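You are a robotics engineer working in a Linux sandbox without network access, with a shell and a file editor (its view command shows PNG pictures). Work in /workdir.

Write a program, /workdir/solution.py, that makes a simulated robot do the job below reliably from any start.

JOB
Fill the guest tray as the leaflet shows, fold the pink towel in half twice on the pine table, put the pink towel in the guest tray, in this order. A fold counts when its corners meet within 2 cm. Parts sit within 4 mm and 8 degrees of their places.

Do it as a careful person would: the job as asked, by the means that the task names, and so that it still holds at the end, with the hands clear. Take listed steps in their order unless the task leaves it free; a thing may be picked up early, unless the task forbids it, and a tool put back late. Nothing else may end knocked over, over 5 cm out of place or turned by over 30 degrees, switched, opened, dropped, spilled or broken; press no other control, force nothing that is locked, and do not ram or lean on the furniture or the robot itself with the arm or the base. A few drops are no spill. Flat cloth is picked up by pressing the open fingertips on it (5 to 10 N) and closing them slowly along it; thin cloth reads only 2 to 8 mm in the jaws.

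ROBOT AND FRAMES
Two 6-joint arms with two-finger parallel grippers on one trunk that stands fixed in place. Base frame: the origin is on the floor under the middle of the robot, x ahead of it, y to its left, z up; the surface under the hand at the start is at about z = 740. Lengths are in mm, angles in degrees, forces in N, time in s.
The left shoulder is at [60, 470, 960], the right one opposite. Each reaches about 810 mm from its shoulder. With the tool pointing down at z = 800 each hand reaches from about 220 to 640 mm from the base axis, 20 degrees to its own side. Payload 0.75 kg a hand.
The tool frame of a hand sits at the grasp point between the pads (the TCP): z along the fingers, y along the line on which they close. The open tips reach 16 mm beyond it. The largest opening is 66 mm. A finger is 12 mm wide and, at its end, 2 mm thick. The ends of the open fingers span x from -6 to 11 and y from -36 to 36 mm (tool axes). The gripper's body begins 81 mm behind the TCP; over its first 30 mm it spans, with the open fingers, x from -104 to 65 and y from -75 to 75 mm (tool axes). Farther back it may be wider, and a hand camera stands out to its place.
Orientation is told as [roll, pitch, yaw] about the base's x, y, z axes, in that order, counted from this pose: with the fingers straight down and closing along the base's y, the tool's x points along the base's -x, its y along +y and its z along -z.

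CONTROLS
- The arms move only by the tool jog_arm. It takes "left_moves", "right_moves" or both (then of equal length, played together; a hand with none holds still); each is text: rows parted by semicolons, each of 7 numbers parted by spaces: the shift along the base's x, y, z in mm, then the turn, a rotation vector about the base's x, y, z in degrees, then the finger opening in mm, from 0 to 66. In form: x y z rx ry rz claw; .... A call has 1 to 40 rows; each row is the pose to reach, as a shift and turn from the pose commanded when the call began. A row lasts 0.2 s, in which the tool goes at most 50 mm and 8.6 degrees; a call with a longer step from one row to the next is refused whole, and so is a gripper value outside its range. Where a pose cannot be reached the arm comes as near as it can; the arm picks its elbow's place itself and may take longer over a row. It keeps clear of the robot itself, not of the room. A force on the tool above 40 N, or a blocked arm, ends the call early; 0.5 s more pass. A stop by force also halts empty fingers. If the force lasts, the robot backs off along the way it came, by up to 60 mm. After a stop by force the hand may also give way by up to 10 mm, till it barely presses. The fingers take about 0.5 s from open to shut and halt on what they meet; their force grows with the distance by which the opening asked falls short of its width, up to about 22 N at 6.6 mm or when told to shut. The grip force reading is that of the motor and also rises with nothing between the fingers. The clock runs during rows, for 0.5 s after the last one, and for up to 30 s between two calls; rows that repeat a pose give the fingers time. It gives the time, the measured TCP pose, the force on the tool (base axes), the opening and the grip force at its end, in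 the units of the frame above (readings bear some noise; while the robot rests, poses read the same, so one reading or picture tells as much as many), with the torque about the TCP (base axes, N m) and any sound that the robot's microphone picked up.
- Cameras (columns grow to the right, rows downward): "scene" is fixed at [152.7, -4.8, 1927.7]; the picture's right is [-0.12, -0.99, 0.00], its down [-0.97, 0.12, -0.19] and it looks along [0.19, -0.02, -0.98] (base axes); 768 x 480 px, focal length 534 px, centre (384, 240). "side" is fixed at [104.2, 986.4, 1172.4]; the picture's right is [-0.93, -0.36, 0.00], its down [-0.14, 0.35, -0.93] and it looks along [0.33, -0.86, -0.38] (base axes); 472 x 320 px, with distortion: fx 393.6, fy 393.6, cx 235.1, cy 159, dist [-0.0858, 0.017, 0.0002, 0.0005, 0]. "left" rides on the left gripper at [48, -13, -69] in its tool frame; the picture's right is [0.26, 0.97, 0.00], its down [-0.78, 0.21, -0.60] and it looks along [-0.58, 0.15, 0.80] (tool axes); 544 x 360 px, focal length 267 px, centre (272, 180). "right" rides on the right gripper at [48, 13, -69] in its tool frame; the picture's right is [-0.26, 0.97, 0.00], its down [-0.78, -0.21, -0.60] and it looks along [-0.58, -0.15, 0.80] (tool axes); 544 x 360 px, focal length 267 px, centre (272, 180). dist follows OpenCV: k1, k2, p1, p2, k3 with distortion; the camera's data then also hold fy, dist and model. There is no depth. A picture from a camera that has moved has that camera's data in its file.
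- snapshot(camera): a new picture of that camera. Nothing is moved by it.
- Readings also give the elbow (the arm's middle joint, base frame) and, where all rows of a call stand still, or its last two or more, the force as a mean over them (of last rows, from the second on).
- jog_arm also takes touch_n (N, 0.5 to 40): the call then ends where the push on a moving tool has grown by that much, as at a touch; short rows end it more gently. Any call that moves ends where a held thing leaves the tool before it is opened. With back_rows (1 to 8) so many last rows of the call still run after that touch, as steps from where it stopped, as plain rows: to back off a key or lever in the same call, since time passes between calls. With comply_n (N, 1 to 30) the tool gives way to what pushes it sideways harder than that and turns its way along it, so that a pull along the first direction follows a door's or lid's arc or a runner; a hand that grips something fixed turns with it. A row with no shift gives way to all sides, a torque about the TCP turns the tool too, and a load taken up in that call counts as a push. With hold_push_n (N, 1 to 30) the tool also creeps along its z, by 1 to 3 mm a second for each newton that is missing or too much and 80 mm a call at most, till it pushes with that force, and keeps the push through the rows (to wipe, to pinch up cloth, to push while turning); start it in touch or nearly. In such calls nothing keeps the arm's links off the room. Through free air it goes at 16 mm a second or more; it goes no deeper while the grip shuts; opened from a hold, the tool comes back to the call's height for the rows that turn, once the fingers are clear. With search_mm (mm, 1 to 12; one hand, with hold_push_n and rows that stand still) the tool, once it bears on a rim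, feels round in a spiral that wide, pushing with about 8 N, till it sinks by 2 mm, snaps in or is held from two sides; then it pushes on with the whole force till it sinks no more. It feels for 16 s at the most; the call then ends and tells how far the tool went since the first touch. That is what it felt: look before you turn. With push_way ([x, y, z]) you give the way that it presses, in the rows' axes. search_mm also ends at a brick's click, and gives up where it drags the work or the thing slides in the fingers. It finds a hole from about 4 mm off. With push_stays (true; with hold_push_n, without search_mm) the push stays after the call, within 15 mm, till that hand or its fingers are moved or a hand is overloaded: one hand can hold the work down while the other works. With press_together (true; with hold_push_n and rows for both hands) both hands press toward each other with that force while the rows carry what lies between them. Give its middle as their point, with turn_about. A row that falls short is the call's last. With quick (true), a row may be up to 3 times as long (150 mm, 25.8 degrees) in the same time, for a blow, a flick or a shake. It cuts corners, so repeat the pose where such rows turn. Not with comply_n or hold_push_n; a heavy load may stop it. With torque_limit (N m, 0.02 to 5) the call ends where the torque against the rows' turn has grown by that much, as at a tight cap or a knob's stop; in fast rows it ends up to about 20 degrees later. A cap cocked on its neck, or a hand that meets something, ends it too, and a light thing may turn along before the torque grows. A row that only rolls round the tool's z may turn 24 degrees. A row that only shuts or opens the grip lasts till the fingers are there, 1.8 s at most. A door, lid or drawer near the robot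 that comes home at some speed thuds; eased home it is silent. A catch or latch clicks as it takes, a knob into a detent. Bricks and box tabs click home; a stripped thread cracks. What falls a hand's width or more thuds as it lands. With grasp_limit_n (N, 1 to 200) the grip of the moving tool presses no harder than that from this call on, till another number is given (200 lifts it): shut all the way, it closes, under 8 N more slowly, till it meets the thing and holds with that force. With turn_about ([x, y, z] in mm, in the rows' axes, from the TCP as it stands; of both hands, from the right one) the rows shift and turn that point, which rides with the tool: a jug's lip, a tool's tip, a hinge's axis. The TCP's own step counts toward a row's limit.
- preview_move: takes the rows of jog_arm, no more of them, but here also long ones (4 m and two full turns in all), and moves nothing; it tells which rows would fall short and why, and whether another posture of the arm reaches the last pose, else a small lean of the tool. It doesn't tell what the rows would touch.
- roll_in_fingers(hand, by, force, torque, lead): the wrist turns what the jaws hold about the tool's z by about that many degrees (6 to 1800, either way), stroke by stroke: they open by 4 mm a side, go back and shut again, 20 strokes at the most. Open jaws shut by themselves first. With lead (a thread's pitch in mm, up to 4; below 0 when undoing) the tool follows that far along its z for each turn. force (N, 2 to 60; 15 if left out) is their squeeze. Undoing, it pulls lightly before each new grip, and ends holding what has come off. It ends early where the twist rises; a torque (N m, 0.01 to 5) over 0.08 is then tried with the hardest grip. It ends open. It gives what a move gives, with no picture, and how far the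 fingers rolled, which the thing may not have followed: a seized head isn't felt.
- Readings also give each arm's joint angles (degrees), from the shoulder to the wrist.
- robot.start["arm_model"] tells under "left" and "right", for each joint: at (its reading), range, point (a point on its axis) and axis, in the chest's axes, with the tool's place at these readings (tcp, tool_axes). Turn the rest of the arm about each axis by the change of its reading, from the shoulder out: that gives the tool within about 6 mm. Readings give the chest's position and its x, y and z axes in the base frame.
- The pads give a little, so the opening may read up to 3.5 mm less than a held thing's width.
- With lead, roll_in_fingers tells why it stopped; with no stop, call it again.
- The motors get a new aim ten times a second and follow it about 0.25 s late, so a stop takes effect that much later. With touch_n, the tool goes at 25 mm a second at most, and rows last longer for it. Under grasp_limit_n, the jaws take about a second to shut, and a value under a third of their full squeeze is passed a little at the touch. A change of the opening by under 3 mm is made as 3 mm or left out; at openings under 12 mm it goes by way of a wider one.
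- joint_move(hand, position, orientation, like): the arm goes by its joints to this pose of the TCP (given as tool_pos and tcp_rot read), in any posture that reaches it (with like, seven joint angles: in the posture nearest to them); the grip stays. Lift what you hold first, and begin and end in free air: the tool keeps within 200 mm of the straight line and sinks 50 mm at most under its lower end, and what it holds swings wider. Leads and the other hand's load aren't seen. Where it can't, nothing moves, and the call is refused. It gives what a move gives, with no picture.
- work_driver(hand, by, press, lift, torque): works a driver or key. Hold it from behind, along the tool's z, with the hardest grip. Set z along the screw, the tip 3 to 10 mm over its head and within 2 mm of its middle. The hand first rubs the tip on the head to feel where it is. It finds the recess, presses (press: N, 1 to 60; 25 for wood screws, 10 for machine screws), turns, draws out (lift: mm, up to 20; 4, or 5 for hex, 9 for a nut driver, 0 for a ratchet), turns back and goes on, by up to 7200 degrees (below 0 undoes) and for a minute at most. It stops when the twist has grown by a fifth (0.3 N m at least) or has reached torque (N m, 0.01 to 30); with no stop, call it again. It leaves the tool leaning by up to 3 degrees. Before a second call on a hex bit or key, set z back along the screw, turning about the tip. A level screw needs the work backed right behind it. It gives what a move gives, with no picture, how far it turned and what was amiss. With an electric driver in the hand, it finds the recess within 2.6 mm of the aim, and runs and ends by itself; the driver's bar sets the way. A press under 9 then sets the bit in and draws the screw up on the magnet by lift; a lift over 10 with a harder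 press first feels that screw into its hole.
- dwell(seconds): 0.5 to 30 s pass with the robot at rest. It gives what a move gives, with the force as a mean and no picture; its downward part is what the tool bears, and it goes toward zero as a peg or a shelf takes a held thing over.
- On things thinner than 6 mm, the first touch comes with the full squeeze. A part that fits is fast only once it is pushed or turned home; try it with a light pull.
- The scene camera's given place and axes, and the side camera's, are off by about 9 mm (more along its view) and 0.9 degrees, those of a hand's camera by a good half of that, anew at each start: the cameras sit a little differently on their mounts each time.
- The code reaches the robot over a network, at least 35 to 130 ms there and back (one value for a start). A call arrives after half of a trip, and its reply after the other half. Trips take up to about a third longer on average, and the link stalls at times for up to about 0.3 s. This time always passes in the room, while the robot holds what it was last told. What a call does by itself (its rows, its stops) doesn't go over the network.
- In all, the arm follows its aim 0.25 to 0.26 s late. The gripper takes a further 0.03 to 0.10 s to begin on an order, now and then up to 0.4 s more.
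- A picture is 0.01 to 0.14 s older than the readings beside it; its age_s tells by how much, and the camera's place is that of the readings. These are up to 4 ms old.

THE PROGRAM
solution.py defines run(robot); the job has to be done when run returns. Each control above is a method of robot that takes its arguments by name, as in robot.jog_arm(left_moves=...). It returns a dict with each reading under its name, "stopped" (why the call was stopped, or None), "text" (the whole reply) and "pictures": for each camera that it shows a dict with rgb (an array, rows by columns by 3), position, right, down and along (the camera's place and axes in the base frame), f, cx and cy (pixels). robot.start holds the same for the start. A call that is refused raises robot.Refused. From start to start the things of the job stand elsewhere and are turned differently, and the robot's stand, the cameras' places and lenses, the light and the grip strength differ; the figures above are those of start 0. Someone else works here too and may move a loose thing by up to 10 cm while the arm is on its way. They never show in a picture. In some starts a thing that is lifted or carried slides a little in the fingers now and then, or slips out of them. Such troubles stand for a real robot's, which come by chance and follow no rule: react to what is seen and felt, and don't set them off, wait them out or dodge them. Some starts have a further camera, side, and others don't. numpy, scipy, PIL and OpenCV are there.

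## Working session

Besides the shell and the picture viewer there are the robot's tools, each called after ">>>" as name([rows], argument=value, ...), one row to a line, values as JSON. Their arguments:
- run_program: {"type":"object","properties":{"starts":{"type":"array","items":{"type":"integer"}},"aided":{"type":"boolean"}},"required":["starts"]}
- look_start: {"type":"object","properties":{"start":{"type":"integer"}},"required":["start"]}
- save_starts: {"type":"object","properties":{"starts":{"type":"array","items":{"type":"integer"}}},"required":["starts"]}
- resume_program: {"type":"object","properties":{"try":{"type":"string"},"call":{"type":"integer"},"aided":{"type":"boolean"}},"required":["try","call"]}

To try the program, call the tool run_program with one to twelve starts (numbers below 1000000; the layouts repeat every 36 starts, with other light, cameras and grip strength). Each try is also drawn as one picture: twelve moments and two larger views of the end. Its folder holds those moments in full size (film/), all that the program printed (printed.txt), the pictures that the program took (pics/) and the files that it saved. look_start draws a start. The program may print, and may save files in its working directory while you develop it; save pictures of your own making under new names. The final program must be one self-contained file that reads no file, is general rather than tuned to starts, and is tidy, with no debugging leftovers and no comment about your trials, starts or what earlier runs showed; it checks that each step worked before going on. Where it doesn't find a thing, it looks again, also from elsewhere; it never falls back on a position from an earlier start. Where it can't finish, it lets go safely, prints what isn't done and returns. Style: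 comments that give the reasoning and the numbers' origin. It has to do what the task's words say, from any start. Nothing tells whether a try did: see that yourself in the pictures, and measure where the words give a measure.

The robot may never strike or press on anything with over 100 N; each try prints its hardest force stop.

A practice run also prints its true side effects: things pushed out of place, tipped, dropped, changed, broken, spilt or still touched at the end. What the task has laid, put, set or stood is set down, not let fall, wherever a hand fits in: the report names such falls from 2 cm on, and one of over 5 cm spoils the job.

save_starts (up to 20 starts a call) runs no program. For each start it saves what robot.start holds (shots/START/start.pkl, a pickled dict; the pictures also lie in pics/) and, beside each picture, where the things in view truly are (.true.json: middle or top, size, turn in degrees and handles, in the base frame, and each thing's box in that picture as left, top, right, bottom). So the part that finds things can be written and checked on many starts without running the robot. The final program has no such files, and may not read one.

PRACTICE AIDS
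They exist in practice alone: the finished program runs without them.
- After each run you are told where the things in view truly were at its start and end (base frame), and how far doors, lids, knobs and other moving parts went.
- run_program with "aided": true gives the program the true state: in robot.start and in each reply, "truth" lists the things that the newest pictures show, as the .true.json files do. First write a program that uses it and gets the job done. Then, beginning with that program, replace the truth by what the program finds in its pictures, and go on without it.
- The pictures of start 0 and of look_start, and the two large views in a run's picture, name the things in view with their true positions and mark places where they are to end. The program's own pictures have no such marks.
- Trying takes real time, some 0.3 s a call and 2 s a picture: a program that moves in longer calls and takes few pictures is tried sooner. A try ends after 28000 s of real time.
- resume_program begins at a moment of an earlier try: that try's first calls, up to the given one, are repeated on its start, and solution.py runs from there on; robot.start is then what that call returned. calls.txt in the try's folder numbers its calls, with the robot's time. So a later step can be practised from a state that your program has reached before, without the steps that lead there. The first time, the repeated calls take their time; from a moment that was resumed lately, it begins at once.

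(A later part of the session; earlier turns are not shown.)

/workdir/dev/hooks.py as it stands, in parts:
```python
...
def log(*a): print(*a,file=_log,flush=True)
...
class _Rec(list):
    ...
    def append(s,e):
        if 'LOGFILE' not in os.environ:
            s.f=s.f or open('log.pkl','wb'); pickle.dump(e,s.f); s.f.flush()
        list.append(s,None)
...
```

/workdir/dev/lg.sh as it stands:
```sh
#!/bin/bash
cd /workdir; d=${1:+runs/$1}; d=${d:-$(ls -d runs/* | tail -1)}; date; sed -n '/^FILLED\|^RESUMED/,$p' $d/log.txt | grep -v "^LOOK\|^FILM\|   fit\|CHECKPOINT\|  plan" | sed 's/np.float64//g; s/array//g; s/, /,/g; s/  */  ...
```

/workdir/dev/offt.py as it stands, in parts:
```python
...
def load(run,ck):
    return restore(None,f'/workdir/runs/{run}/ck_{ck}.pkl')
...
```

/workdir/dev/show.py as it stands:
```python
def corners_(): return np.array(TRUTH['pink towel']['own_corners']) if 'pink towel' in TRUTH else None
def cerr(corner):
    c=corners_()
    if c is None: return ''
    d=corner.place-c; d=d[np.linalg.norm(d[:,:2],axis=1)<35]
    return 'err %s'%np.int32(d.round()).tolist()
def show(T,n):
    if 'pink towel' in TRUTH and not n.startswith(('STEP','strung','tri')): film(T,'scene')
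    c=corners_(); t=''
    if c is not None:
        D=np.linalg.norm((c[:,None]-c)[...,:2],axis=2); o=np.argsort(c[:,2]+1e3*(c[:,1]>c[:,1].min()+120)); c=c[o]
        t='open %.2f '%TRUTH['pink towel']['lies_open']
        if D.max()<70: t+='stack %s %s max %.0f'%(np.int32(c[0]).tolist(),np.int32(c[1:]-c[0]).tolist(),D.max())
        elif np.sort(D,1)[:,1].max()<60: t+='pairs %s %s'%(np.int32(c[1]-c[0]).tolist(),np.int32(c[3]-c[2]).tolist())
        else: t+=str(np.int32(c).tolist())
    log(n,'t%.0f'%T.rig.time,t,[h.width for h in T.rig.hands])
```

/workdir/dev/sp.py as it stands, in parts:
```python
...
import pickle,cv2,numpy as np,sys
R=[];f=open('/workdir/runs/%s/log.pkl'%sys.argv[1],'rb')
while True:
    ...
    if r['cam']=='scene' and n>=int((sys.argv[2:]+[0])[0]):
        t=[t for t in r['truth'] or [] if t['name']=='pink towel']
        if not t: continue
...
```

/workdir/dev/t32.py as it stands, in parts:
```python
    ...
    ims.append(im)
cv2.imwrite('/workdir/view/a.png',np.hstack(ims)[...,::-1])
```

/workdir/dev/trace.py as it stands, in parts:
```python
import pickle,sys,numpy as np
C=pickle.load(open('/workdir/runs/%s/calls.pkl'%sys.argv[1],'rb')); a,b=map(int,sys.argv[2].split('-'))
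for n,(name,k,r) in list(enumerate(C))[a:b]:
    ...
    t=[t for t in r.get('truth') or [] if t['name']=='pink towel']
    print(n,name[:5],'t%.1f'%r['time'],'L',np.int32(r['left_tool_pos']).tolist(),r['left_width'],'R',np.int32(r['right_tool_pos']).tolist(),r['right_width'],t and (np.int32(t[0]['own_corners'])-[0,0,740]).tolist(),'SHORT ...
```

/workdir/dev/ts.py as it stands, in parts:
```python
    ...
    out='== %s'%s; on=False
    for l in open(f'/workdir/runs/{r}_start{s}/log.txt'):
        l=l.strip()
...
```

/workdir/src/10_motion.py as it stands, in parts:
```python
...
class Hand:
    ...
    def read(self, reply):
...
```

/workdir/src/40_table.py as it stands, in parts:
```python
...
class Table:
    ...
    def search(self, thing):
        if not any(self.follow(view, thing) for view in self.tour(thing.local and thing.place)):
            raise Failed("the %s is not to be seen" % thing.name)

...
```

```bash
cd /workdir; cat > dev/fs.py <<'E'
# fs.py RUN: fold statistics per start
import sys,re,glob
for d in sorted(glob.glob('/workdir/runs/%s_start*'%sys.argv[1]),key=lambda d:int(d.split('start')[1])):
    out=''
    for l in open(d+'/log.txt'):
        if l.startswith('STEP folds 1'): m=re.search(r'pairs (.*?\]) (.*?\])',l); out+=' |1 '+((m[1]+m[2]).replace(' ','') if m else '?')
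        if l.startswith(('STEP folds 2','DONE','STEP folds 3')): m=re.search(r'stack .*?\] (.*\]\]) max (\d+)',l); out+=' |%s '%(l[11] if l[0]=='S' else 'E')+(m[1].replace(' ','')[1:-1].replace('],[','][')+' '+m[2] if m else '?')
    print(d.split('start')[1],out)
E
python3 dev/fs.py 052; python3 dev/ts.py 052 | sed 's/ pairs.*\]\]\?//; s/ stack[^ ]*//' | tr '\n' ' ' | sed 's/==/\n==/g; s/DONE[^=]*//g' | cut -c1-700
```

```text
1  |1 [0,3,6][-3,-25,6] |2 [-3,2,5][0,12,16][6,18,24] 19 |E [1,7,17][20,13,30][29,8,39] 30
4  |1 [-5,3,3][-4,-7,4] |2 [-10,3,5][-5,-2,17][5,15,26] 20 |E [-1,13,8][-6,6,19][14,3,36] 20
8  |1 [5,6,5][-8,-4,4] |2 [3,6,6][12,14,33][5,1,34] 18 |E [-3,-12,0][-9,-12,20][8,-19,38] 21
10  |1 [-9,10,5][-6,-8,12] |2 [-11,9,4][-11,1,11][-8,14,19] 16 |E [4,29,3][4,30,9][15,33,14] 36
11  |1 [-6,4,6][3,-2,5] |2 [-8,4,4][-1,-6,14][-12,14,15] 23 |E [-3,8,5][-11,7,12][8,19,16] 22
15  |1 [-9,4,2][-6,-8,5] |2 [-11,4,4][-10,-1,17][-7,11,22] 13 |E [21,12,4][3,4,8][18,4,26] 24
19  |1 [-6,6,3][-1,-2,6] |2 [-9,7,2][-8,5,16][-3,20,18] 20 |E [-11,18,3][-9,22,11][8,15,24] 24
22  |1 [-10,2,2][-8,-8,2] |2 [-13,3,4][-8,-4,12][-7,11,21] 15 |E [-2,14,5][-6,11,16][13,17,21] 21
28  |1 [-1,2,6][2,-6,6] |2 [-6,1,5][-1,-5,16][2,8,21] 13 |E [13,21,4][0,14,9][16,17,26] 25
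31 
33  |1 [-5,7,2][-5,-9,11] |2 [-6,7,2][-7,-3,8][-7,12,20] 15 |E [0,10,9][2,15,17][21,25,27] 33
34  |1 [-10,7,7][-3,-3,4] |2 [-11,5,5][-10,-5,11][-9,11,17] 16 |E [-18,2,15][-21,-1,22][3,5,35] 25

== 1 filled 449 #84 f0 a0.28 [8,-,-,4] 8.0 s333 3.1 s453 3.1 Tr[364 221]T 5.9 #88 f0 a1.03 [4,4,2,4] i2 i2 6.6/5.2 halfTT #96 f1 a0.52 [5,3,1,0] i2 i2 8.0 #100 f2 a0.26 [4,2,1,2] i2 11.9 == 4 filled 422 #83 f0 a0.29 [-,-,2,7] 4.8 s339 5.4 s482 3.1 Tl[380 218]T 5.8 #87 f0 a0.82 [2,2,5,2] i2 i2 4.1/5.1 halfTT #95 f1 a0.52 [4,1,1,2] i2 i2 7.1 #99 f2 a0.27 [8,0,5,3] i2 11.9 == 8 !the guest soap has slipped !the guest soap has slipped !the guest soap has slipped filled 459 #94 f0 a0.28 [10,-,-,7] 7.0 s364 4.7 s469 STOP !stopped in row 10 (right hand): the fo #97 f0 a0.55 [-,10,-,-] 3.9 s411 2.7 s475 5.1 Tl[403 195]T 2.7 #101 f0 a0.84 [2,3,5,1] i2 i2 4.3/4.7 halfTT #109 f1 a0.51 [2,2,2,3] i2 i2 7.
== 33 !the tumbler does not go into its seat !the tumbler does not go into its seat filled 655 #131 f0 a0.26 [-,10,-,7] 6.5 s352 3.1 s490 4.8 Tl[408 145]Fr[373 105]F Tl[402 160]Fr[364 110]F !the towel has not opened #136 f0 a0.65 [-,-,7,-] 6.5 s394 6.1 s423 3.4 s483 2.6 Tl[371 228]T 5.3 #141 f0 a0.86 [6,7,9,7] i2 i2 4.1/2.7 halfTT #149 f1 a0.52 [6,6,6,2] i2 i2 4.6 #153 f2 a0.27 [6,5,6,0] i2 14.5 == 34 filled 420 #85 f0 a0.28 [-,-,-,5] 4.5 s319 7.7 s382 7.2 s376 4.6 s432 5.1 !no two opposite corners of the towel w #90 f0 a0.52 [-,-,0,4] 7.4 s440 3.0 s488 5.6 Tl[458  22]Fr[375 231]T 7.0 #94 f0 a0.84 [3,3,4,2] i2 i2 6.4/6.7 halfTT #102 f1 a0.53 [4,1,0,1] i2 i2 5.3 #106 f2 a0.27 [3,3,3,1] i2 17.
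```

```bash
cd /workdir; cat > dev/last.py <<'E'
# last.py RUN [cam] [back]: the last hand picture of each start -> view/a.png
import sys,glob,pickle,cv2,numpy as np
ims=[]; cam=(sys.argv[2:]+['right'])[0]; back=int((sys.argv[3:]+[1])[0])
for d in sorted(glob.glob('/workdir/runs/%s_start*'%sys.argv[1]),key=lambda d:int(d.split('start')[1])):
    f=open(d+'/log.pkl','rb'); R=[]
    while True:
        try: r=pickle.load(f)
        except EOFError: break
        if r['cam']==cam: R=(R+[r])[-back:]
    ims.append(cv2.putText(R[0]['pic']['rgb'][20:280,72:472].copy(),d.split('start')[1],(2,14),0,.5,(0,255,0)))
c=4; ims+=[ims[0]*0]*(-len(ims)%c)
cv2.imwrite('/workdir/view/a.png',np.vstack([np.hstack(ims[k:k+c]) for k in range(0,len(ims),c)])[...,::-1])
E
python3 dev/last.py 052
```

```text
(no output)
```

View /workdir/view/a.png

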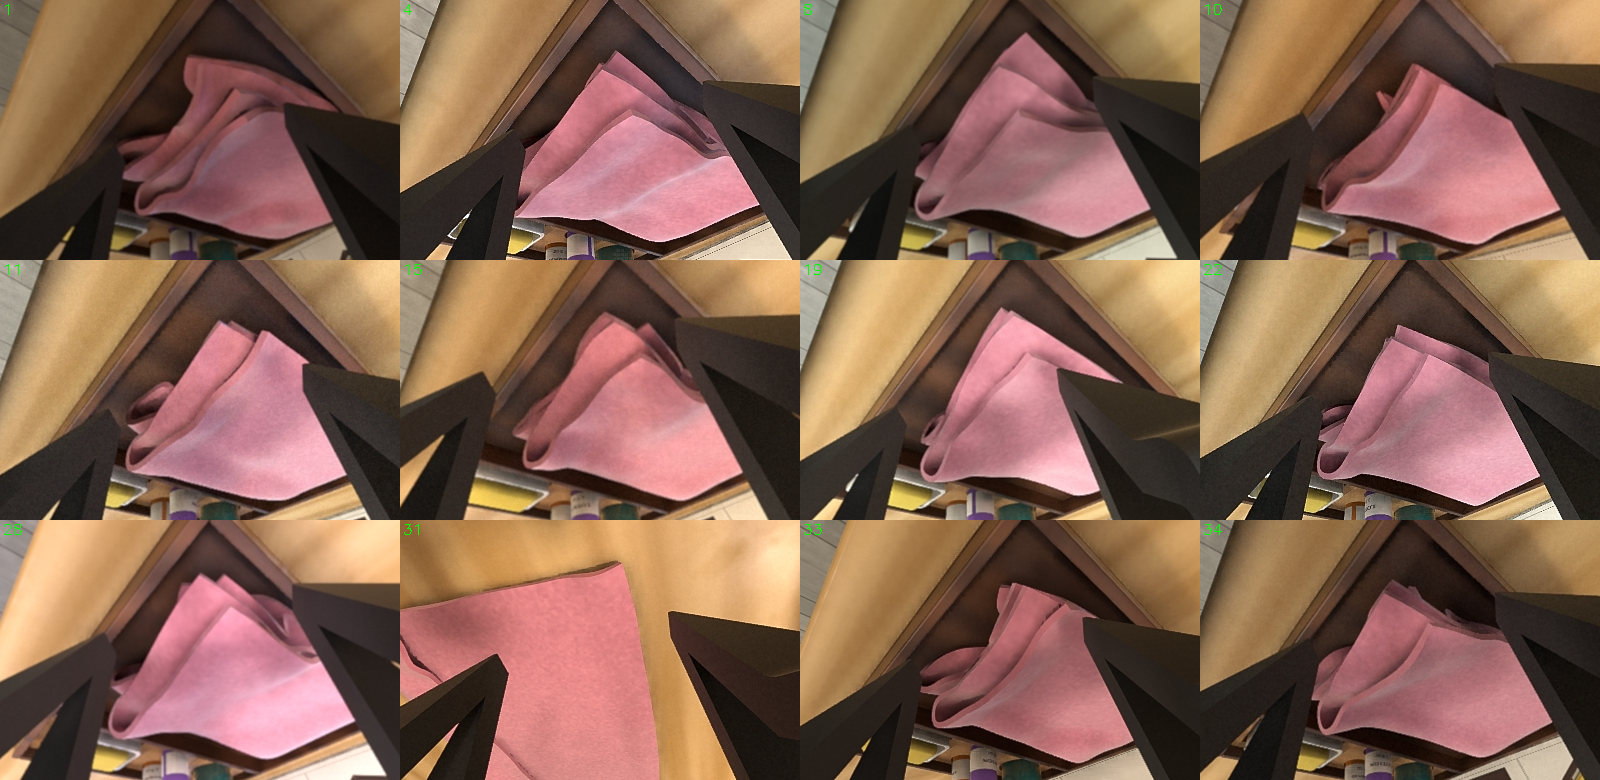

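```bash
cd /workdir
cat > dev/st.py <<'E'
# st.py RUN: corners through the stow, in the packet's frame (across outward, along inward), in layer order
import sys,re,glob,pickle,numpy as np
for d in sorted(glob.glob('/workdir/runs/%s_start*'%sys.argv[1]),key=lambda d:int(d.split('start')[1])):
    L=open(d+'/log.txt').read().split('\n'); C=pickle.load(open(d+'/calls.pkl','rb')); base=0
    idx=[i for i,l in enumerate(L) if l.startswith('STEP folds 2')]
    if not idx: continue
    i=idx[-1]; call=[int(l.split()[-1]) for l in L[:i] if l.startswith('LOOK')][-1]
    tr=lambda r:next((np.array(t['own_corners']) for t in r.get('truth') or [] if t['name']=='pink towel'),None)
    c0=tr(C[call][2]); o=np.argsort(c0[:,2]); out=''
    f=lambda c,rot:''.join('(%d,%d,%d)'%((v[1],v[0],v[2]) if rot else (-v[0],v[1],v[2])) for v in c[o][1:]-c[o][0])
    film=[np.array(eval(re.search(r'\((\[\[.*?\]\])',l)[1])) for l in L[i:] if l.startswith('FILM') and '[[' in l]
    cl=[re.search(r'\[\((.*?)\)\]',l.replace('np.float64','')) [1] for l in L[i:] if l.startswith('  closed')]
    ck=[l for l in L[i:] if l.startswith('CHECKPOINT')][0].split()
    print(d.split('start')[1],ck[1],ck[3],f(c0,0),'| w',cl[0],'L1 moved',np.int32(film[0][o[0]]-c0[o[0]]).tolist(),f(film[0],0),'| end',f(film[-1],1))
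E
python3 dev/st.py 052
```

```text
1 fold2_3 427 (3,2,5)(0,12,16)(-6,18,24) | w 11.9, 58, 17 L1 moved [15, 16, 15] (2,-2,15)(10,42,43)(-4,48,46) | end (7,1,17)(13,20,30)(8,29,39)
4 fold2_3 424 (10,3,5)(5,-2,17)(-5,15,26) | w 11.9, 61, 15 L1 moved [16, 17, 15] (18,2,22)(21,19,42)(7,53,45) | end (13,-1,8)(6,-6,19)(3,14,36)
8 fold2_4 484 (-3,6,6)(-12,14,33)(-5,1,34) | w 15.2, 58, 15 L1 moved [20, 11, 4] (15,2,17)(6,57,53)(18,24,50) | end (12,3,0)(-7,11,38)(0,-6,20)
10 fold2_4 547 (11,9,4)(11,1,11)(8,14,19) | w 16.8, 58, 11 L1 moved [9, 35, 15] (11,-11,4)(20,-3,23)(19,19,35) | end (29,4,3)(30,4,9)(33,15,14)
11 fold2_3 429 (8,4,4)(1,-6,14)(12,14,15) | w 9.1, 57, 15 L1 moved [18, 14, 15] (7,-1,1)(7,13,34)(23,48,38) | end (8,-3,5)(7,-11,12)(19,8,16)
15 fold2_3 414 (11,4,4)(10,-1,17)(7,11,22) | w 13.2, 58, 9 L1 moved [10, 17, 19] (13,6,13)(9,6,19)(11,42,38) | end (12,21,4)(4,3,8)(4,18,26)
19 fold2_3 420 (9,7,2)(8,5,16)(3,20,18) | w 12.3, 58, 15 L1 moved [21, 27, 13] (16,-8,10)(14,-5,24)(16,43,37) | end (18,-11,3)(22,-9,11)(15,8,24)
22 fold2_3 408 (13,3,4)(8,-4,12)(7,11,21) | w 16.6, 58, 12 L1 moved [12, 16, 9] (19,6,26)(16,10,38)(16,42,45) | end (14,-2,5)(11,-6,16)(17,13,21)
28 fold2_3 449 (6,1,5)(1,-5,16)(-2,8,21) | w 14.6, 57, 10 L1 moved [13, 11, 3] (13,4,24)(7,7,42)(7,45,53) | end (21,13,4)(14,0,9)(17,16,26)
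33 fold2_4 660 (6,7,2)(7,-3,8)(7,12,20) | w 14.5, 56, 9 L1 moved [15, 13, 0] (5,1,15)(22,15,49)(24,30,48) | end (10,0,9)(15,2,17)(25,21,27)
34 fold2_4 482 (11,5,5)(10,-5,11)(9,11,17) | w 17.6, 57, 10 L1 moved [7, 18, 10] (11,2,14)(15,15,47)(16,26,41) | end (2,-18,15)(-1,-21,22)(5,3,35)
```

```bash
cd /workdir; ls; ls src dev; wc -l src/*; cat dev/build.sh
```

```text
__pycache__
dev
pics
runs
shots
solution.py
src
start0
view
dev:
base.py
brief.sh
build.sh
cal_dish.py
cal_dish2.py
cal_tray.py
cal_tray2.py
col.py
col2.py
crop.py
ed.py
endcheck.py
exp1.py
exp10.py
exp11.py
exp12.py
exp13.py
exp14.py
exp15.py
exp16.py
exp17.py
exp18.py
exp19.py
exp2.py
exp20.py
exp21.py
exp22.py
exp23.py
exp3.py
exp4.py
exp5.py
exp6.py
exp7.py
exp8.py
exp9.py
fits.py
fs.py
hooks.py
hp.py
jt.py
jt2.py
jt3.py
last.py
last.sh
leaf.py
lg.sh
main.py
mont.py
mv.py
near.py
off.py
offt.py
pics.py
pin.py
replay.py
rp.py
sc.py
show.py
sl.py
sp.py
src_0130
src_0150
src_0320
src_0435
st.py
stops.py
story.sh
t1.py
t10.py
t11.py
t12.py
t13.py
t14.py
t15.py
t16.py
t17.py
t18.py
t19.py
t2.py
t20.py
t21.py
t22.py
t23.py
t24.py
t25.py
t26.py
t27.py
t28.py
t29.py
t3.py
t30.py
t31.py
t32.py
t33.py
t4.py
t5.py
t6.py
t7.py
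t8.py
t9.py
tile.py
tl.sh
top.py
tr.py
trace.py
tri.sh
ts.py
tw.py
tw2.py
vis.py

src:
10_motion.py
20_shapes.py
30_vision.py
40_table.py
50_parts.py
60_cloth.py
70_towel.py
80_run.py
   353 src/10_motion.py
    74 src/20_shapes.py
   497 src/30_vision.py
   171 src/40_table.py
   409 src/50_parts.py
   133 src/60_cloth.py
   512 src/70_towel.py
    23 src/80_run.py
  2172 total
#!/bin/bash
# build.sh [dev files appended after hooks]
cd /workdir; if [ $# -gt 0 ]; then cat src/*.py dev/hooks.py dev/show.py "$@" > solution.py; else cat src/*.py > solution.py; fi; python3 -m py_compile solution.py
```

```bash
cd /workdir; cat src/70_towel.py
```

```text
# --------------------------------------------------------------------------
# Spreading, folding and stowing the towel
# --------------------------------------------------------------------------

TIPS = np.array([2.5, 0.0, TIP])         # the middle between the fingertips, in tool axes
# The towel is strung out along this x, from where it hangs to where the left hand ends.
STRING_X, HANG_Y, STRING_END = 390.0, -10.0, 480.0
# How far inside a tip or an edge the inner finger pins the cloth. Less slips out.
STRIP_DEPTH, EDGE_DEPTH, TIP_DEPTH, PACKET_DEPTH = 30.0, 38.0, 40.0, 56.0
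# How far along an edge from its corner one layer is held, and the strip and the
# packet. These are held near enough to their middle to hang straight.
BESIDE, ASIDE = 20.0, 55.0
# The pinch of the packet, row by row: opening, added lean, and height of the outer tip. While the
# inner tip rests on the 20 mm stack, the outer one first stays down to catch the lowest layer.
# Then it rises; going on underneath, it would fold that layer under.
PACKET_STROKE = ((66, 2.5, 0), (56, 6, 0), (46, 10, 0), (38, 7, 4), (30, 3, 8), (22, 0, 10), (14, 0, 11), (7, 0, 12), (0, 0, 14))


def tips(hand):
    return hand.place + hand.axes @ TIPS


def over(spot, axes, height, opening=0.0):
    """The pose with the fingertips round a spot, the lower one so high over the table."""
    lowest = (np.vstack([finger_section(side, opening, 0) for side in (-1, 1)]) @ axes[2]).min()
    return at_height(spot - axes @ TIPS, TABLE_Z + height - lowest), axes


def closing(opening):
    """The stroke that pinches one or two layers: the jaws just shut along the table."""
    return [(width, 0, 0) for width in np.linspace(opening, 0, 9)]


def stroke_poses(pin, inward, axes, stroke, floor=1.0):
    """The rows of a stroke, through which the inner fingertip stays over the pin."""
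    poses = []
    for opening, lean, height in stroke:
        leant = rot_vec(lean * np.cross(inward, UP)) @ axes
        poses.append((*over(pin - inward * abs(leant[:, 1] @ inward) * opening / 2, leant, floor + height, opening), opening))
    return poses


class Stance:
    """Where a hand holds cloth, with the jaws closing along `inward`. The fingers
    point that way by one of the `leans`, the first if possible. With flip = -1
    the cloth has been turned over, so that the fingers have changed sides."""

    def __init__(self, spot, inward, leans, flip=1, opening=0.0, height=0.0):
        self.spot, self.inward, self.leans, self.flip = spot, inward, leans, flip
        self.opening, self.height = opening, height

    def axes(self, way, tilt, lean):
        return rot_vec(lean * np.cross(self.inward, UP)) @ tool_axes(heading(self.inward) + 90 * way * self.flip, tilt)


class Folder:
    """The towel begins as a heap, in which no corner can be told. But the lowest
    point of a hanging cloth is a corner, and the lowest point when it hangs by
    a corner is the opposite one. From those two it is spread, then folded."""

    def __init__(self, table):
        self.table, self.rig, self.world = table, table.rig, table.world
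        self.folds = 0                       # 3 once it has been laid in the tray
        self.centre = None                   # of the towel, as last seen lying
        self.rounds = self.mishaps = 0       # the latter counts failed rounds in a row

    @property
    def home(self):
        """Where the near right corner is to lie: within both hands' reach, and clear of the tray."""
        return np.array([320.0, max(-8, self.table.tray.corners()[:, 1].max() + 80), TABLE_Z])

    # ---- holding cloth

    def strain(self, hand, stance, axes, heights):
        pose = over(stance.spot, axes, stance.height, stance.opening)
        # The robot keeps its hands off its own platform, which ends at x = 250.
        if not (hand.can_reach(*pose) and hand.can_reach(*raised(pose, 40))) or (pose[0] - 60 * axes[:, 2])[0] < 256:
            return np.inf
        if self.table.clearance(gripper_points(hand, stance.opening), raised(pose, 1), heights) < 0:
            return np.inf
        q = hand.joints(*pose) - hand.zero
        return 0.03 * abs(q[5]) + 0.5 * np.maximum([abs(q[5]) - 145, 50 - q[2], 25 - q[4], abs(q[3]) - 80], 0).sum()

    def choose(self, hand, *stances):
        """The cheapest tool axes for one hold through these stances, and their cost. A tilt
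        about the closing line gains reach; it is the same in all, or the cloth would be wrung."""
        heights, best = self.table.heights(heap=0), (np.inf, None)
        for tilt, way in sorted(itertools.product(range(-44, 45, 4), (1, -1)), key=lambda pair: abs(pair[0])):
            cost, chosen = abs(tilt), []
            for stance in stances:
                if cost < best[0]:
                    options = [(abs(lean - stance.leans[0]), stance.axes(way, tilt, lean)) for lean in stance.leans]
                    more, axes = min(((more + self.strain(hand, stance, axes, heights), axes) for more, axes in options),
                                     key=lambda pair: pair[0])
                    cost, chosen = cost + more, chosen + [axes]
            if cost < best[0]:
                best = (cost, chosen)
        return best

    def plan(self, hand, *stances):
        cost, chosen = self.choose(hand, *stances)
        if cost == np.inf:
            raise Failed("the towel lies out of the %s hand's reach" % hand.name)
        log('  plan',hand.name,'cost %.0f'%cost,[(round(np.degrees(np.arcsin(a[:,2]@s.inward))),np.int32(hand.joints(*over(s.spot,a,0))).tolist()) for a,s in zip(chosen,stances)])
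        return chosen

    def pinch(self, holds, depth, stroke, force=7.0):
        """The inner finger pins the cloth so deep inside an edge, while the outer one
        sweeps over the table and lifts the edge against it. Each hand's hold is
        the edge, the way inward, and the tool's axes."""
        rig = self.rig
        rows = {hand: stroke_poses(edge + depth * inward, inward, axes, stroke) for hand, (edge, inward, axes) in holds.items()}
        self.table.travel({hand: (*raised(poses[0], 45), poses[0][2]) for hand, poses in rows.items()}, 20)
        for hand, poses in rows.items():
            rig.approach(hand, raised(poses[0], 3))
        # Five rows give the push time to find the table, whose height is known to 3 mm.
        rig.play({hand: poses[:1] * 4 + poses + poses[-1:] for hand, poses in rows.items()}, False,
                 hold_push_n=force, push_way=[0, 0, -1])
        rig.expect({})
        if any(hand.opening for hand in rows):
            rig.grip({hand: 0 for hand in rows}, 3)
        log('  closed',[(h.width,round((tips(h)-e)@u),round(tips(h)[2]-740)) for h,(e,u,s) in holds.items()])
        for hand in rows:
            rig.jump(hand, *raised(hand.pose(), 30))
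        self.check(*rows)

    def check(self, *hands):
        """One layer reads 2.2 mm or more in the jaws."""
        if self.rig.stopped:
            raise Failed(self.rig.stopped)
        for hand in hands:
            if hand.width < 1.0:
                raise Failed("the %s hand has lost the towel" % hand.name)

    def haul(self, paths, step=28.0):
        self.rig.move(paths, step, free=False)
        self.check(*paths)
        self.rig.expect({hand: path[-1] for hand, path in paths.items()})

    def release(self, outward):
        """The pinch in reverse: the inner finger stays, and the cloth unrolls after the outer one."""
        self.rig.play({hand: [(at_height(hand.place + way * opening / 2, hand.place[2] + abs(hand.axes[2, 1]) * opening / 2),
                               hand.axes, opening) for opening in (11, 22, 33, 44)] for hand, way in outward.items()}, False)
        # On its way out, the inner finger brushes down a flap that has stayed upright.
        self.rig.move({hand: [(hand.place + 22 * way + 2 * UP, hand.axes), (hand.place + 30 * way + 60 * UP, hand.axes)]
                       for hand, way in outward.items()}, 15, free=False)

    def inspect(self, goals):
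        """Measure each hand's corner from close by, with the wrist as it will be at work."""
        self.table.travel({hand: (*self.table.look_pose(hand, corner.place + 30 * corner.inward, axes, 190), OPEN)
                           for hand, (corner, axes) in goals.items()}, 20)
        for hand, (corner, _) in goals.items():
            view = self.world.look(hand.name)
            was=corner.place
            corner.fit(view, 20)
            n=corner.fit(view, 8)
            log('  inspect',hand.name,n,corner.place-was,cerr(corner))
            if n < (1 if self.mishaps else 2):
                raise Failed("a corner of the towel is not where it was")

    # ---- spreading

    def take_tip(self, hand, shape, ways):
        """Pinch the outline's farthest point in the first of these ways that the hand
        can reach. Returns whether there was one."""
        for way in ways:
            tip, inward = shape.tip(toward(way))
            cost, chosen = self.choose(hand, Stance(tip + 10 * inward, inward, (5, 10, 15, 20), opening=56))
            if cost < np.inf:
                log('  take',hand.name,tip,heading(inward),'cost %.0f'%cost)
                self.pinch({hand: (tip, inward, chosen[0])}, TIP_DEPTH, closing(56))
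                return True
        return False

    def take_ridge(self, hand, shape):
        """Press both fingers on the cloth, well inside its outline, and shut them evenly.
        A sweep from the edge would drag the tray along. Returns whether a place was in reach."""
        inside = CELL * ndimage.distance_transform_edt(self.table.towel & (self.table.heights(heap=0, margin=20) < TABLE_Z + BOARD_Z))
        for least, turn in itertools.product((0.9, 0.5), 50 * self.rounds + np.arange(0, 180, 45)):
            spots = GROUND[inside > least * inside.max()]
            for spot in spots[np.argsort(np.linalg.norm(spots - hand.shoulder, axis=1))[:1]]:
                cost, chosen = self.choose(hand, Stance(spot, toward(turn), (0,), opening=OPEN, height=BOARD_Z + 2))
                if cost < np.inf:
                    log('  ridge',spot,turn)
                    pose = over(spot, chosen[0], HEAP_HEIGHT, OPEN)
                    self.table.travel({hand: (*pose, OPEN)}, 20)
                    # The push finds the cloth at 16 mm/s or more, which takes up to 20 rows.
                    self.rig.play({hand: [(*pose, opening) for opening in [OPEN] * 21 + [*np.linspace(OPEN, 0, 12)]]}, False,
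                                  hold_push_n=8, push_way=[0, 0, -1])
                    self.rig.jump(hand, *raised(hand.pose(), 30))
                    self.check(hand)
                    return True
        return False

    def fetch(self, shape):
        """What lies on the tray, or out of the left hand's reach, the right one brings to the middle of the table."""
        right = self.rig.right
        if not (not self.on_tray(shape) and self.take_tip(right, shape, range(90, 450, 45))
                or self.take_ridge(right, shape) or self.take_tip(right, shape, range(90, 450, 45))):
            raise Failed("the towel lies out of reach")
        # It is lifted clear of the bottles before it goes sideways.
        self.haul({right: [raised(right.pose(), 200), over(right.place, tool_axes(right.bearing(right.place), 25), 480)]})
        self.put_down(right, np.array([STRING_X, 110, TABLE_Z]))

    def on_tray(self, shape):
        inside = (shape.outline - self.table.tray.place) @ self.table.tray.pose()[1]
        return (np.abs(inside[:, :2]) < TRAY_HALF - 20).all(1).any()

    def put_down(self, hand, spot):
        axes = tool_axes(hand.bearing(spot), 30)
        self.rig.move({hand: [over(spot, axes, height) for height in (max(tips(hand)[2] - TABLE_Z, 50), 50)]}, 28, free=False)
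        self.rig.grip({hand: 40}, 2)
        self.rig.move({hand: [raised(hand.pose(), 70)]}, 20)

    def string_out(self):
        """Let the towel hang from the left hand, and lay it down as a rope along y."""
        left = self.rig.left
        top, end = np.array([STRING_X, HANG_Y, TABLE_Z + DIAGONAL + 35]), np.array([STRING_X, STRING_END, TABLE_Z + 25])
        hanging, upright = tool_axes(left.bearing(top), 20), tool_axes(0)
        self.haul({left: [raised(left.pose(), 150), (top, hanging)]}, 35)
        self.rig.robot.dwell(seconds=1)
        self.haul({left: [(top - 25 * UP, hanging), (top + 330 * LEFT - 400 * UP, upright), (end, upright)]})

    def take_diagonal(self, shape):
        """Get two opposite corners into the hands. Returns how much cloth is between them."""
        left, right = self.rig.hands
        # After a failed round it lies along y. Taken by its ends again, it would keep the same tangle.
        first = 180 + (35, -20, 0, 20, -35)[self.rounds % 5] if self.rounds else 125
        if self.on_tray(shape) or not self.take_tip(left, shape, first + np.arange(0, 360, 30)):
            self.fetch(shape)
            raise Failed("the towel had to be fetched")
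        for _ in range(4):
            self.string_out()
            shape = Shape(self.world.look("scene"))
            length = norm((shape.tip(-LEFT)[0] - tips(left))[:2])
            show(self.table,'strung %.0f'%length)
            if length > DIAGONAL - TIP_DEPTH - 25:
                if not self.take_tip(right, shape, [-90]):
                    break
                return length - TIP_DEPTH
            self.release({left: LEFT})
            if not self.take_tip(left, shape, [-90]):
                break
        raise Failed("no two opposite corners of the towel were found")

    def pair(self, axes, x, height, span):
        """A pose for each hand, so far apart along y, over the towel's place."""
        middle = self.home[1] + LENGTH / 2
        return {hand: over(np.array([x, middle + hand.side * span / 2, 0]), axes[hand], height) for hand in self.rig.hands}

    def haul_pair(self, axes, *legs):
        poses = [self.pair(axes, *leg) for leg in legs]
        self.haul({hand: [pose[hand] for pose in poses] for hand in self.rig.hands})

    def swing_pair(self, axes, *rows):
        poses = [self.pair(axes, *row) for row in rows]
        self.rig.play({hand: [pose[hand] for pose in poses] for hand in self.rig.hands}, False, quick=True)
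        self.check(*self.rig.hands)

    def lay_out(self, axes, span, *legs):
        """Let the towel hang between the hands, just clear of the table, then sweep it away from the
        robot and go on through these (x, height). At 325 mm/s the lower edge trails; slowly, it tucks under."""
        if tips(self.rig.left)[2] < TABLE_Z + 200:
            self.haul_pair(axes, (410, 200, span - 20))
        self.haul_pair(axes, (340, 335, span - 15), (260, 330, span), (255, 290, span))
        self.rig.robot.dwell(seconds=1)
        self.swing_pair(axes, *((x, height, span) for x, height in ((320, 245), (385, 200), (440, 165), (475, 142), (495, 130))))
        self.haul_pair(axes, *((x, height, span) for x, height in legs))

    def lay_triangles(self, span):
        """Laid down by its diagonal, the towel is two triangles, one partly on the other. Returns
        the upper one's apex, and the hand whose corner shares a short edge with that."""
        rig, (left, right) = self.rig, self.rig.hands
        axes = {left: tool_axes(0, 5), right: tool_axes(0, 20)}
        for slack in (90, 200):
            # Slack and a shake let both triangles drop; taut, they would stay rolled up.
            self.haul_pair(axes, (420, 250, span - 110), (410, 380 + slack / 3, span - slack))
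            self.swing_pair(axes, *((410 + x, 380 + slack / 3 + z, span - slack) for x, z in ([(60, -40)] * 2 + [(-50, 30)] * 2) * 2 + [(0, 0)]))
            self.lay_out(axes, span - 10, (515, 80), (530, 35))
            shape = Shape(self.world.look("scene"))
            apexes = {hand: shape.tip(toward(180 - 35 * hand.side))[0] for hand in rig.hands}
            show(self.table,'triangle')
            for hand in shape.uppermost(apexes):
                edges = np.array([at_height(tips(other), TABLE_Z) - apexes[hand] for other in (self.partner(hand), hand)])
                apex = Corner(apexes[hand], unit(edges), LAYER)
                ok=shape.has(apex,20)
                log('  apex',hand.name,np.int32(np.linalg.norm(edges, axis=1)),ok,round(apex.gap),cerr(apex))
                if ok and (np.abs(np.linalg.norm(edges, axis=1) - [LENGTH - 45, WIDTH - 50]) < [60, 100]).all():
                    return apex, hand
        raise Failed("the towel has not opened")

    def partner(self, hand):
        return self.rig.right if hand is self.rig.left else self.rig.left

    def spread(self, shape):
        """Get a long edge into the hands, and lay the towel out by it."""
        apex, taker = self.lay_triangles(self.take_diagonal(shape))
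        keeper = self.partner(taker)
        edge, inward = apex.beside(0, BESIDE + 2)
        end = Stance(self.home + [200, LENGTH / 2 + taker.side * (LENGTH / 2 - 21), 0], level([-1, -taker.side, 0]), (6, 12, 0), -1, height=25)
        taking, laying = self.plan(taker, Stance(edge + 10 * inward, inward, (4, 8, 12), opening=56), end)
        self.haul({taker: [over(tips(taker), taker.axes, 12)]})
        self.release({taker: taker.side * LEFT})
        self.pinch({taker: (edge, inward, taking)}, TIP_DEPTH, closing(56))
        self.lay_out({taker: laying, keeper: keeper.axes}, LENGTH - 60, (510, 70), (520, 25))
        self.release({taker: -end.inward, keeper: keeper.side * LEFT})

    # ---- folding

    def home_corners(self):
        """The two near corners as they are meant to lie."""
        return {self.rig.right: Corner(self.home, [LEFT, AHEAD], LAYER),
                self.rig.left: Corner(self.home + LENGTH * LEFT, [AHEAD, -LEFT], LAYER)}

    @staticmethod
    def near_edge(hand, corner):
        """Where a hand holds the near edge beside its corner, and the way into the cloth there."""
        return corner.beside(0 if hand.side < 0 else 1, BESIDE)

    def landing(self, hand, corner):
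        """Where a hand lets go of a corner, so that it falls on this one."""
        edge, inward = self.near_edge(hand, corner)
        return Stance(edge + (26.5 + 1.5 * hand.side) * inward - 1 * LEFT, inward, (-15, -10), height=16)

    def first_stances(self, hand, corner):
        edge, inward = self.near_edge(hand, corner)
        return Stance(edge + 14 * inward, inward, (5, 9), opening=48), self.landing(hand, self.home_corners()[hand])

    def first_fold(self, held):
        """Pick the towel up by the corners of a long edge, lay half of it down, and bring
        those corners back onto the other two. That makes a strip along y."""
        rig = self.rig
        plans = {hand: self.plan(hand, *self.first_stances(hand, corner)) for hand, corner in held.items()}
        seen = {hand: corner.place for hand, corner in held.items()}
        self.inspect({hand: (corner, plans[hand][0]) for hand, corner in held.items()})
        self.pinch({hand: (*self.near_edge(hand, corner), plans[hand][0]) for hand, corner in held.items()}, EDGE_DEPTH, closing(48))
        axes, span = {hand: plans[hand][1] for hand in rig.hands}, norm(tips(rig.left) - tips(rig.right)) - 10
        for _ in range(3):
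            self.lay_out(axes, span, (495, 100))
            shape, lower = Shape(self.world.look("scene")), self.home_corners()
            ok=[shape.has(corner, 45) for corner in lower.values()]
            show(self.table,'half %s %s'%(ok,[(c.place,round(c.gap),cerr(c)) for c in lower.values()]))
            if all(ok) and self.long_edge(lower):
                break
        else:
            raise Failed("the towel does not hang flat")
        for hand in rig.hands:    # the scene camera errs here as it did at the corners now held
            lower[hand].place = lower[hand].place + held[hand].place - seen[hand]
        # The hands stop short, where the lower corners still show, since those may have been dragged.
        self.haul({hand: [over(self.landing(hand, corner).spot + short * AHEAD, axes[hand], height)
                          for short, height in ((90, 92), (60, 66), (35, 38))] for hand, corner in lower.items()}, 20)
        for hand, corner in lower.items():
            was=corner.place
            n=corner.fit(self.world.look(hand.name), 16, (44, 80) if hand is rig.left else (80, 44))
            log('  hover',hand.name,n,corner.place-was,cerr(corner))
        ends = {hand: self.landing(hand, corner) for hand, corner in lower.items()}
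        self.haul({hand: [over(end.spot, axes[hand], end.height + more) for more in (10, 0)] for hand, end in ends.items()}, 12)
        log('  landed',[(np.round(h.place-over(e.spot,axes[h],e.height)[0],1).tolist(),h.width) for h,e in ends.items()]); show(self.table,'landed')
        self.release({hand: -end.inward for hand, end in ends.items()})

    def turn_over(self, hand, goal):
        """Swing the held end of the strip through an arch, a little lower than half the strip is long."""
        start, path = tips(hand), []
        for t in np.linspace(0, 1, 15)[1:]:
            done = (1 - np.cos(np.pi * t)) / 4 + t / 2
            path.append(over(start + done * (goal[0] + goal[1] @ TIPS - start), hand.between(hand.pose(), goal, done)[1],
                             150 * np.sin(np.pi * t) + 20 + 16 * t))
        self.rig.play({hand: path}, False)
        self.check(hand)

    def second_fold(self, corners):
        """The left end goes onto the right one. Only the left hand reaches both."""
        left = self.rig.left

        def stances():
            (edge, inward), (target, back) = corners[3].beside(0, ASIDE), corners[0].beside(1, ASIDE)
            # Carrying shifts the upper layers outward by about 10 mm, so they are laid 5 mm short.
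            return (Stance(edge + 10 * inward, inward, (14,), opening=44),
                    Stance(target + 30 * back, back, (15, 10, 5, 0, -5, -10), -1, height=18))

        taking, laying = self.plan(left, *stances())
        self.inspect({left: (corners[0], laying)})
        self.inspect({left: (corners[3], taking)})
        source, target = stances()
        taking, laying = self.plan(left, source, target)
        self.pinch({left: (*corners[3].beside(0, ASIDE), taking)}, STRIP_DEPTH, closing(44), 5)
        show(self.table,'pinched')
        self.turn_over(left, over(target.spot, laying, 0))
        self.haul({left: [over(target.spot, laying, 18)]}, 8)
        log('  landed',left.place-over(target.spot,laying,18)[0],left.width)
        self.release({left: -target.inward})

    def stow(self, corner):
        """Take the packet by its open end, which locks the corners together, and lay it along the bay."""
        right, tray = self.rig.right, self.table.tray

        def stances():
            edge, inward = corner.beside(1, ASIDE)
            # The end falls 43 mm behind the fingers. It is laid a little far, so that they can open short of the wall.
            spot = tray.place + tray.pose()[1] @ (TOWEL_BAY[0] + [47 - LENGTH / 4, WIDTH / 4 + 2 - ASIDE, 0])
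            return (Stance(edge + PACKET_DEPTH * inward, inward, (15,), height=14), Stance(edge + 25 * inward, inward, (20,), opening=OPEN),
                    Stance(spot, level(tray.pose()[1][:, 0]), (15, 10, 5), height=22))

        self.inspect({right: (corner, self.plan(right, *stances())[0])})
        self.table.follow(self.world.look("scene"), tray)
        taking, _, laying = self.plan(right, *stances())
        (edge, inward), spot, ahead = corner.beside(1, ASIDE), stances()[2].spot, stances()[2].inward
        self.pinch({right: (edge, inward, taking)}, PACKET_DEPTH, PACKET_STROKE, 6)
        show(self.table,'scooped')
        start, upright = tips(right), rot_z(heading(inward) - heading(ahead)) @ laying
        self.haul({right: [over(start + 30 * inward, upright, 120), over(start + 100 * inward, upright, 230)]}, 20)
        self.haul({right: [over(spot + 165 * ahead, laying, 232)]}, 22)
        self.rig.robot.dwell(seconds=1)
        show(self.table,'hanging'); film(self.table,'side')
        self.rig.play({right: [over(spot + along * ahead, laying, POCKET_Z + height)
                               for along, height in ((120, 180), (75, 135), (45, 100), (25, 75))]}, False, quick=True)
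        self.haul({right: [over(spot + along * ahead, laying, POCKET_Z + height) for along, height in ((5, 40), (0, 17))]}, 20)
        show(self.table,'laid')
        self.rig.play({right: stroke_poses(spot, ahead, laying, PACKET_STROKE[-3:1:-1], POCKET_Z + 4)}, False)
        self.rig.move({right: [(right.place - 12 * ahead + 18 * UP, right.axes), (right.place - 30 * ahead + 70 * UP, right.axes)]}, 10)
        self.table.travel({right:(*self.table.look_pose(right,spot-43*ahead+30*np.cross(UP,ahead),tool_axes(-35,15),170),OPEN)},20); film(self.table,'right')

    # ---- judging, and the next step

    @staticmethod
    def long_edge(corners):
        one, other = corners.values()
        return bool(one and other) and abs(norm(one.place - other.place) - LENGTH) < 28

    @staticmethod
    def measures(shape, corners, length, width):
        """Whether the towel lies as a rectangle of this size along y and x, with all four corners."""
        if None in corners:
            return False
        sides = [norm(corners[k].place - corners[k - 1].place) for k in range(4)]
        log('  sides',np.int32(sides),'area %.2f'%(shape.area/length/width))
        return (max(abs(sides[0] - length), abs(sides[2] - length) - 15, abs(sides[1] - width), abs(sides[3] - width)) < 22
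                and 0.93 < shape.area / (length * width) < 1.2)

    def is_stowed(self, shape):
        inside = (shape.outline - self.table.tray.place) @ self.table.tray.pose()[1] - TOWEL_BAY[0]
        return (np.abs(inside[:, :2]) < TOWEL_BAY[1] + 12).all() and 0.9 < shape.area / (LENGTH * WIDTH / 4) < 1.4

    def step(self, shape):
        """Do what comes next for the towel as it lies."""
        left, right = self.rig.hands
        corners = shape.corners(LAYER * 2 ** min(self.folds, 2))
        show(self.table,'STEP folds %d area %.2f %s'%(self.folds,shape.area/LENGTH/WIDTH,[c and round(c.gap) for c in corners]))
        if self.mishaps > 2:                 # as it lies, it is no use trying again
            corners = [None] * 4
        if self.folds == 2 and self.measures(shape, corners, LENGTH / 2 + 8, WIDTH / 2 + 8):
            checkpoint('fold2_%d'%self.rounds,self)
            self.stow(corners[0])
            self.folds = 3
            return
        if self.folds == 1 and self.measures(shape, corners, LENGTH, WIDTH / 2 + 4):
            checkpoint('fold1_%d'%self.rounds,self)
            self.second_fold(corners)
            self.folds = 2
            return
        self.folds = 0
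        near = {right: corners[0], left: corners[3]}
        if (shape.area > 0.7 * LENGTH * WIDTH and self.long_edge(near)
                and all(self.choose(hand, *self.first_stances(hand, corner))[0] < np.inf for hand, corner in near.items())):
            checkpoint('flat_%d'%self.rounds,self)
            self.first_fold(near)
            self.folds = 1
            return
        self.spread(shape)

    def recover(self):
        """After a mishap: lay down what is still held."""
        for hand in self.rig.hands:
            if hand.opening == 0 and hand.width < 1.0:
                self.rig.grip({hand: 40})
                self.rig.move({hand: [raised(hand.pose(), 50)]}, 20)
        holding = [hand for hand in self.rig.hands if hand.opening == 0]
        for hand in holding:
            high = tips(hand)[2] > TABLE_Z + 70
            if high:
                self.put_down(hand, np.array([STRING_X + 30, 150 + 130 * hand.side, TABLE_Z]))
            else:
                self.rig.move({hand: [over(tips(hand), hand.axes, 8)]}, 10, free=False)
                self.release({hand: level(self.centre - tips(hand)) * -1})

    def find(self):
        """The towel's shape as the scene camera shows it, or else a hand's."""
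        view = self.table.overview()
        self.table.follow(view, self.table.tray)
        for view in itertools.chain([view], self.table.tour()):
            with contextlib.suppress(Failed):
                return Shape(view)
        raise Failed("the towel is not to be seen")

    def work(self):
        trouble = "it does not come to lie as it should"
        for self.rounds in range(30):
            shape = self.find()
            self.centre = shape.outline.mean(0)
            if self.folds == 3 and self.is_stowed(shape):
                return
            try:
                self.step(shape)
                self.mishaps = 0
            except Failed as failure:
                trouble, self.mishaps = str(failure), (self.mishaps + 1) % 4
                log('FAILED',trouble)
                with contextlib.suppress(Failed):
                    self.recover()
        raise Failed("the towel is not %s: %s" % ("folded" if self.folds < 2 else "in the tray", trouble))
```

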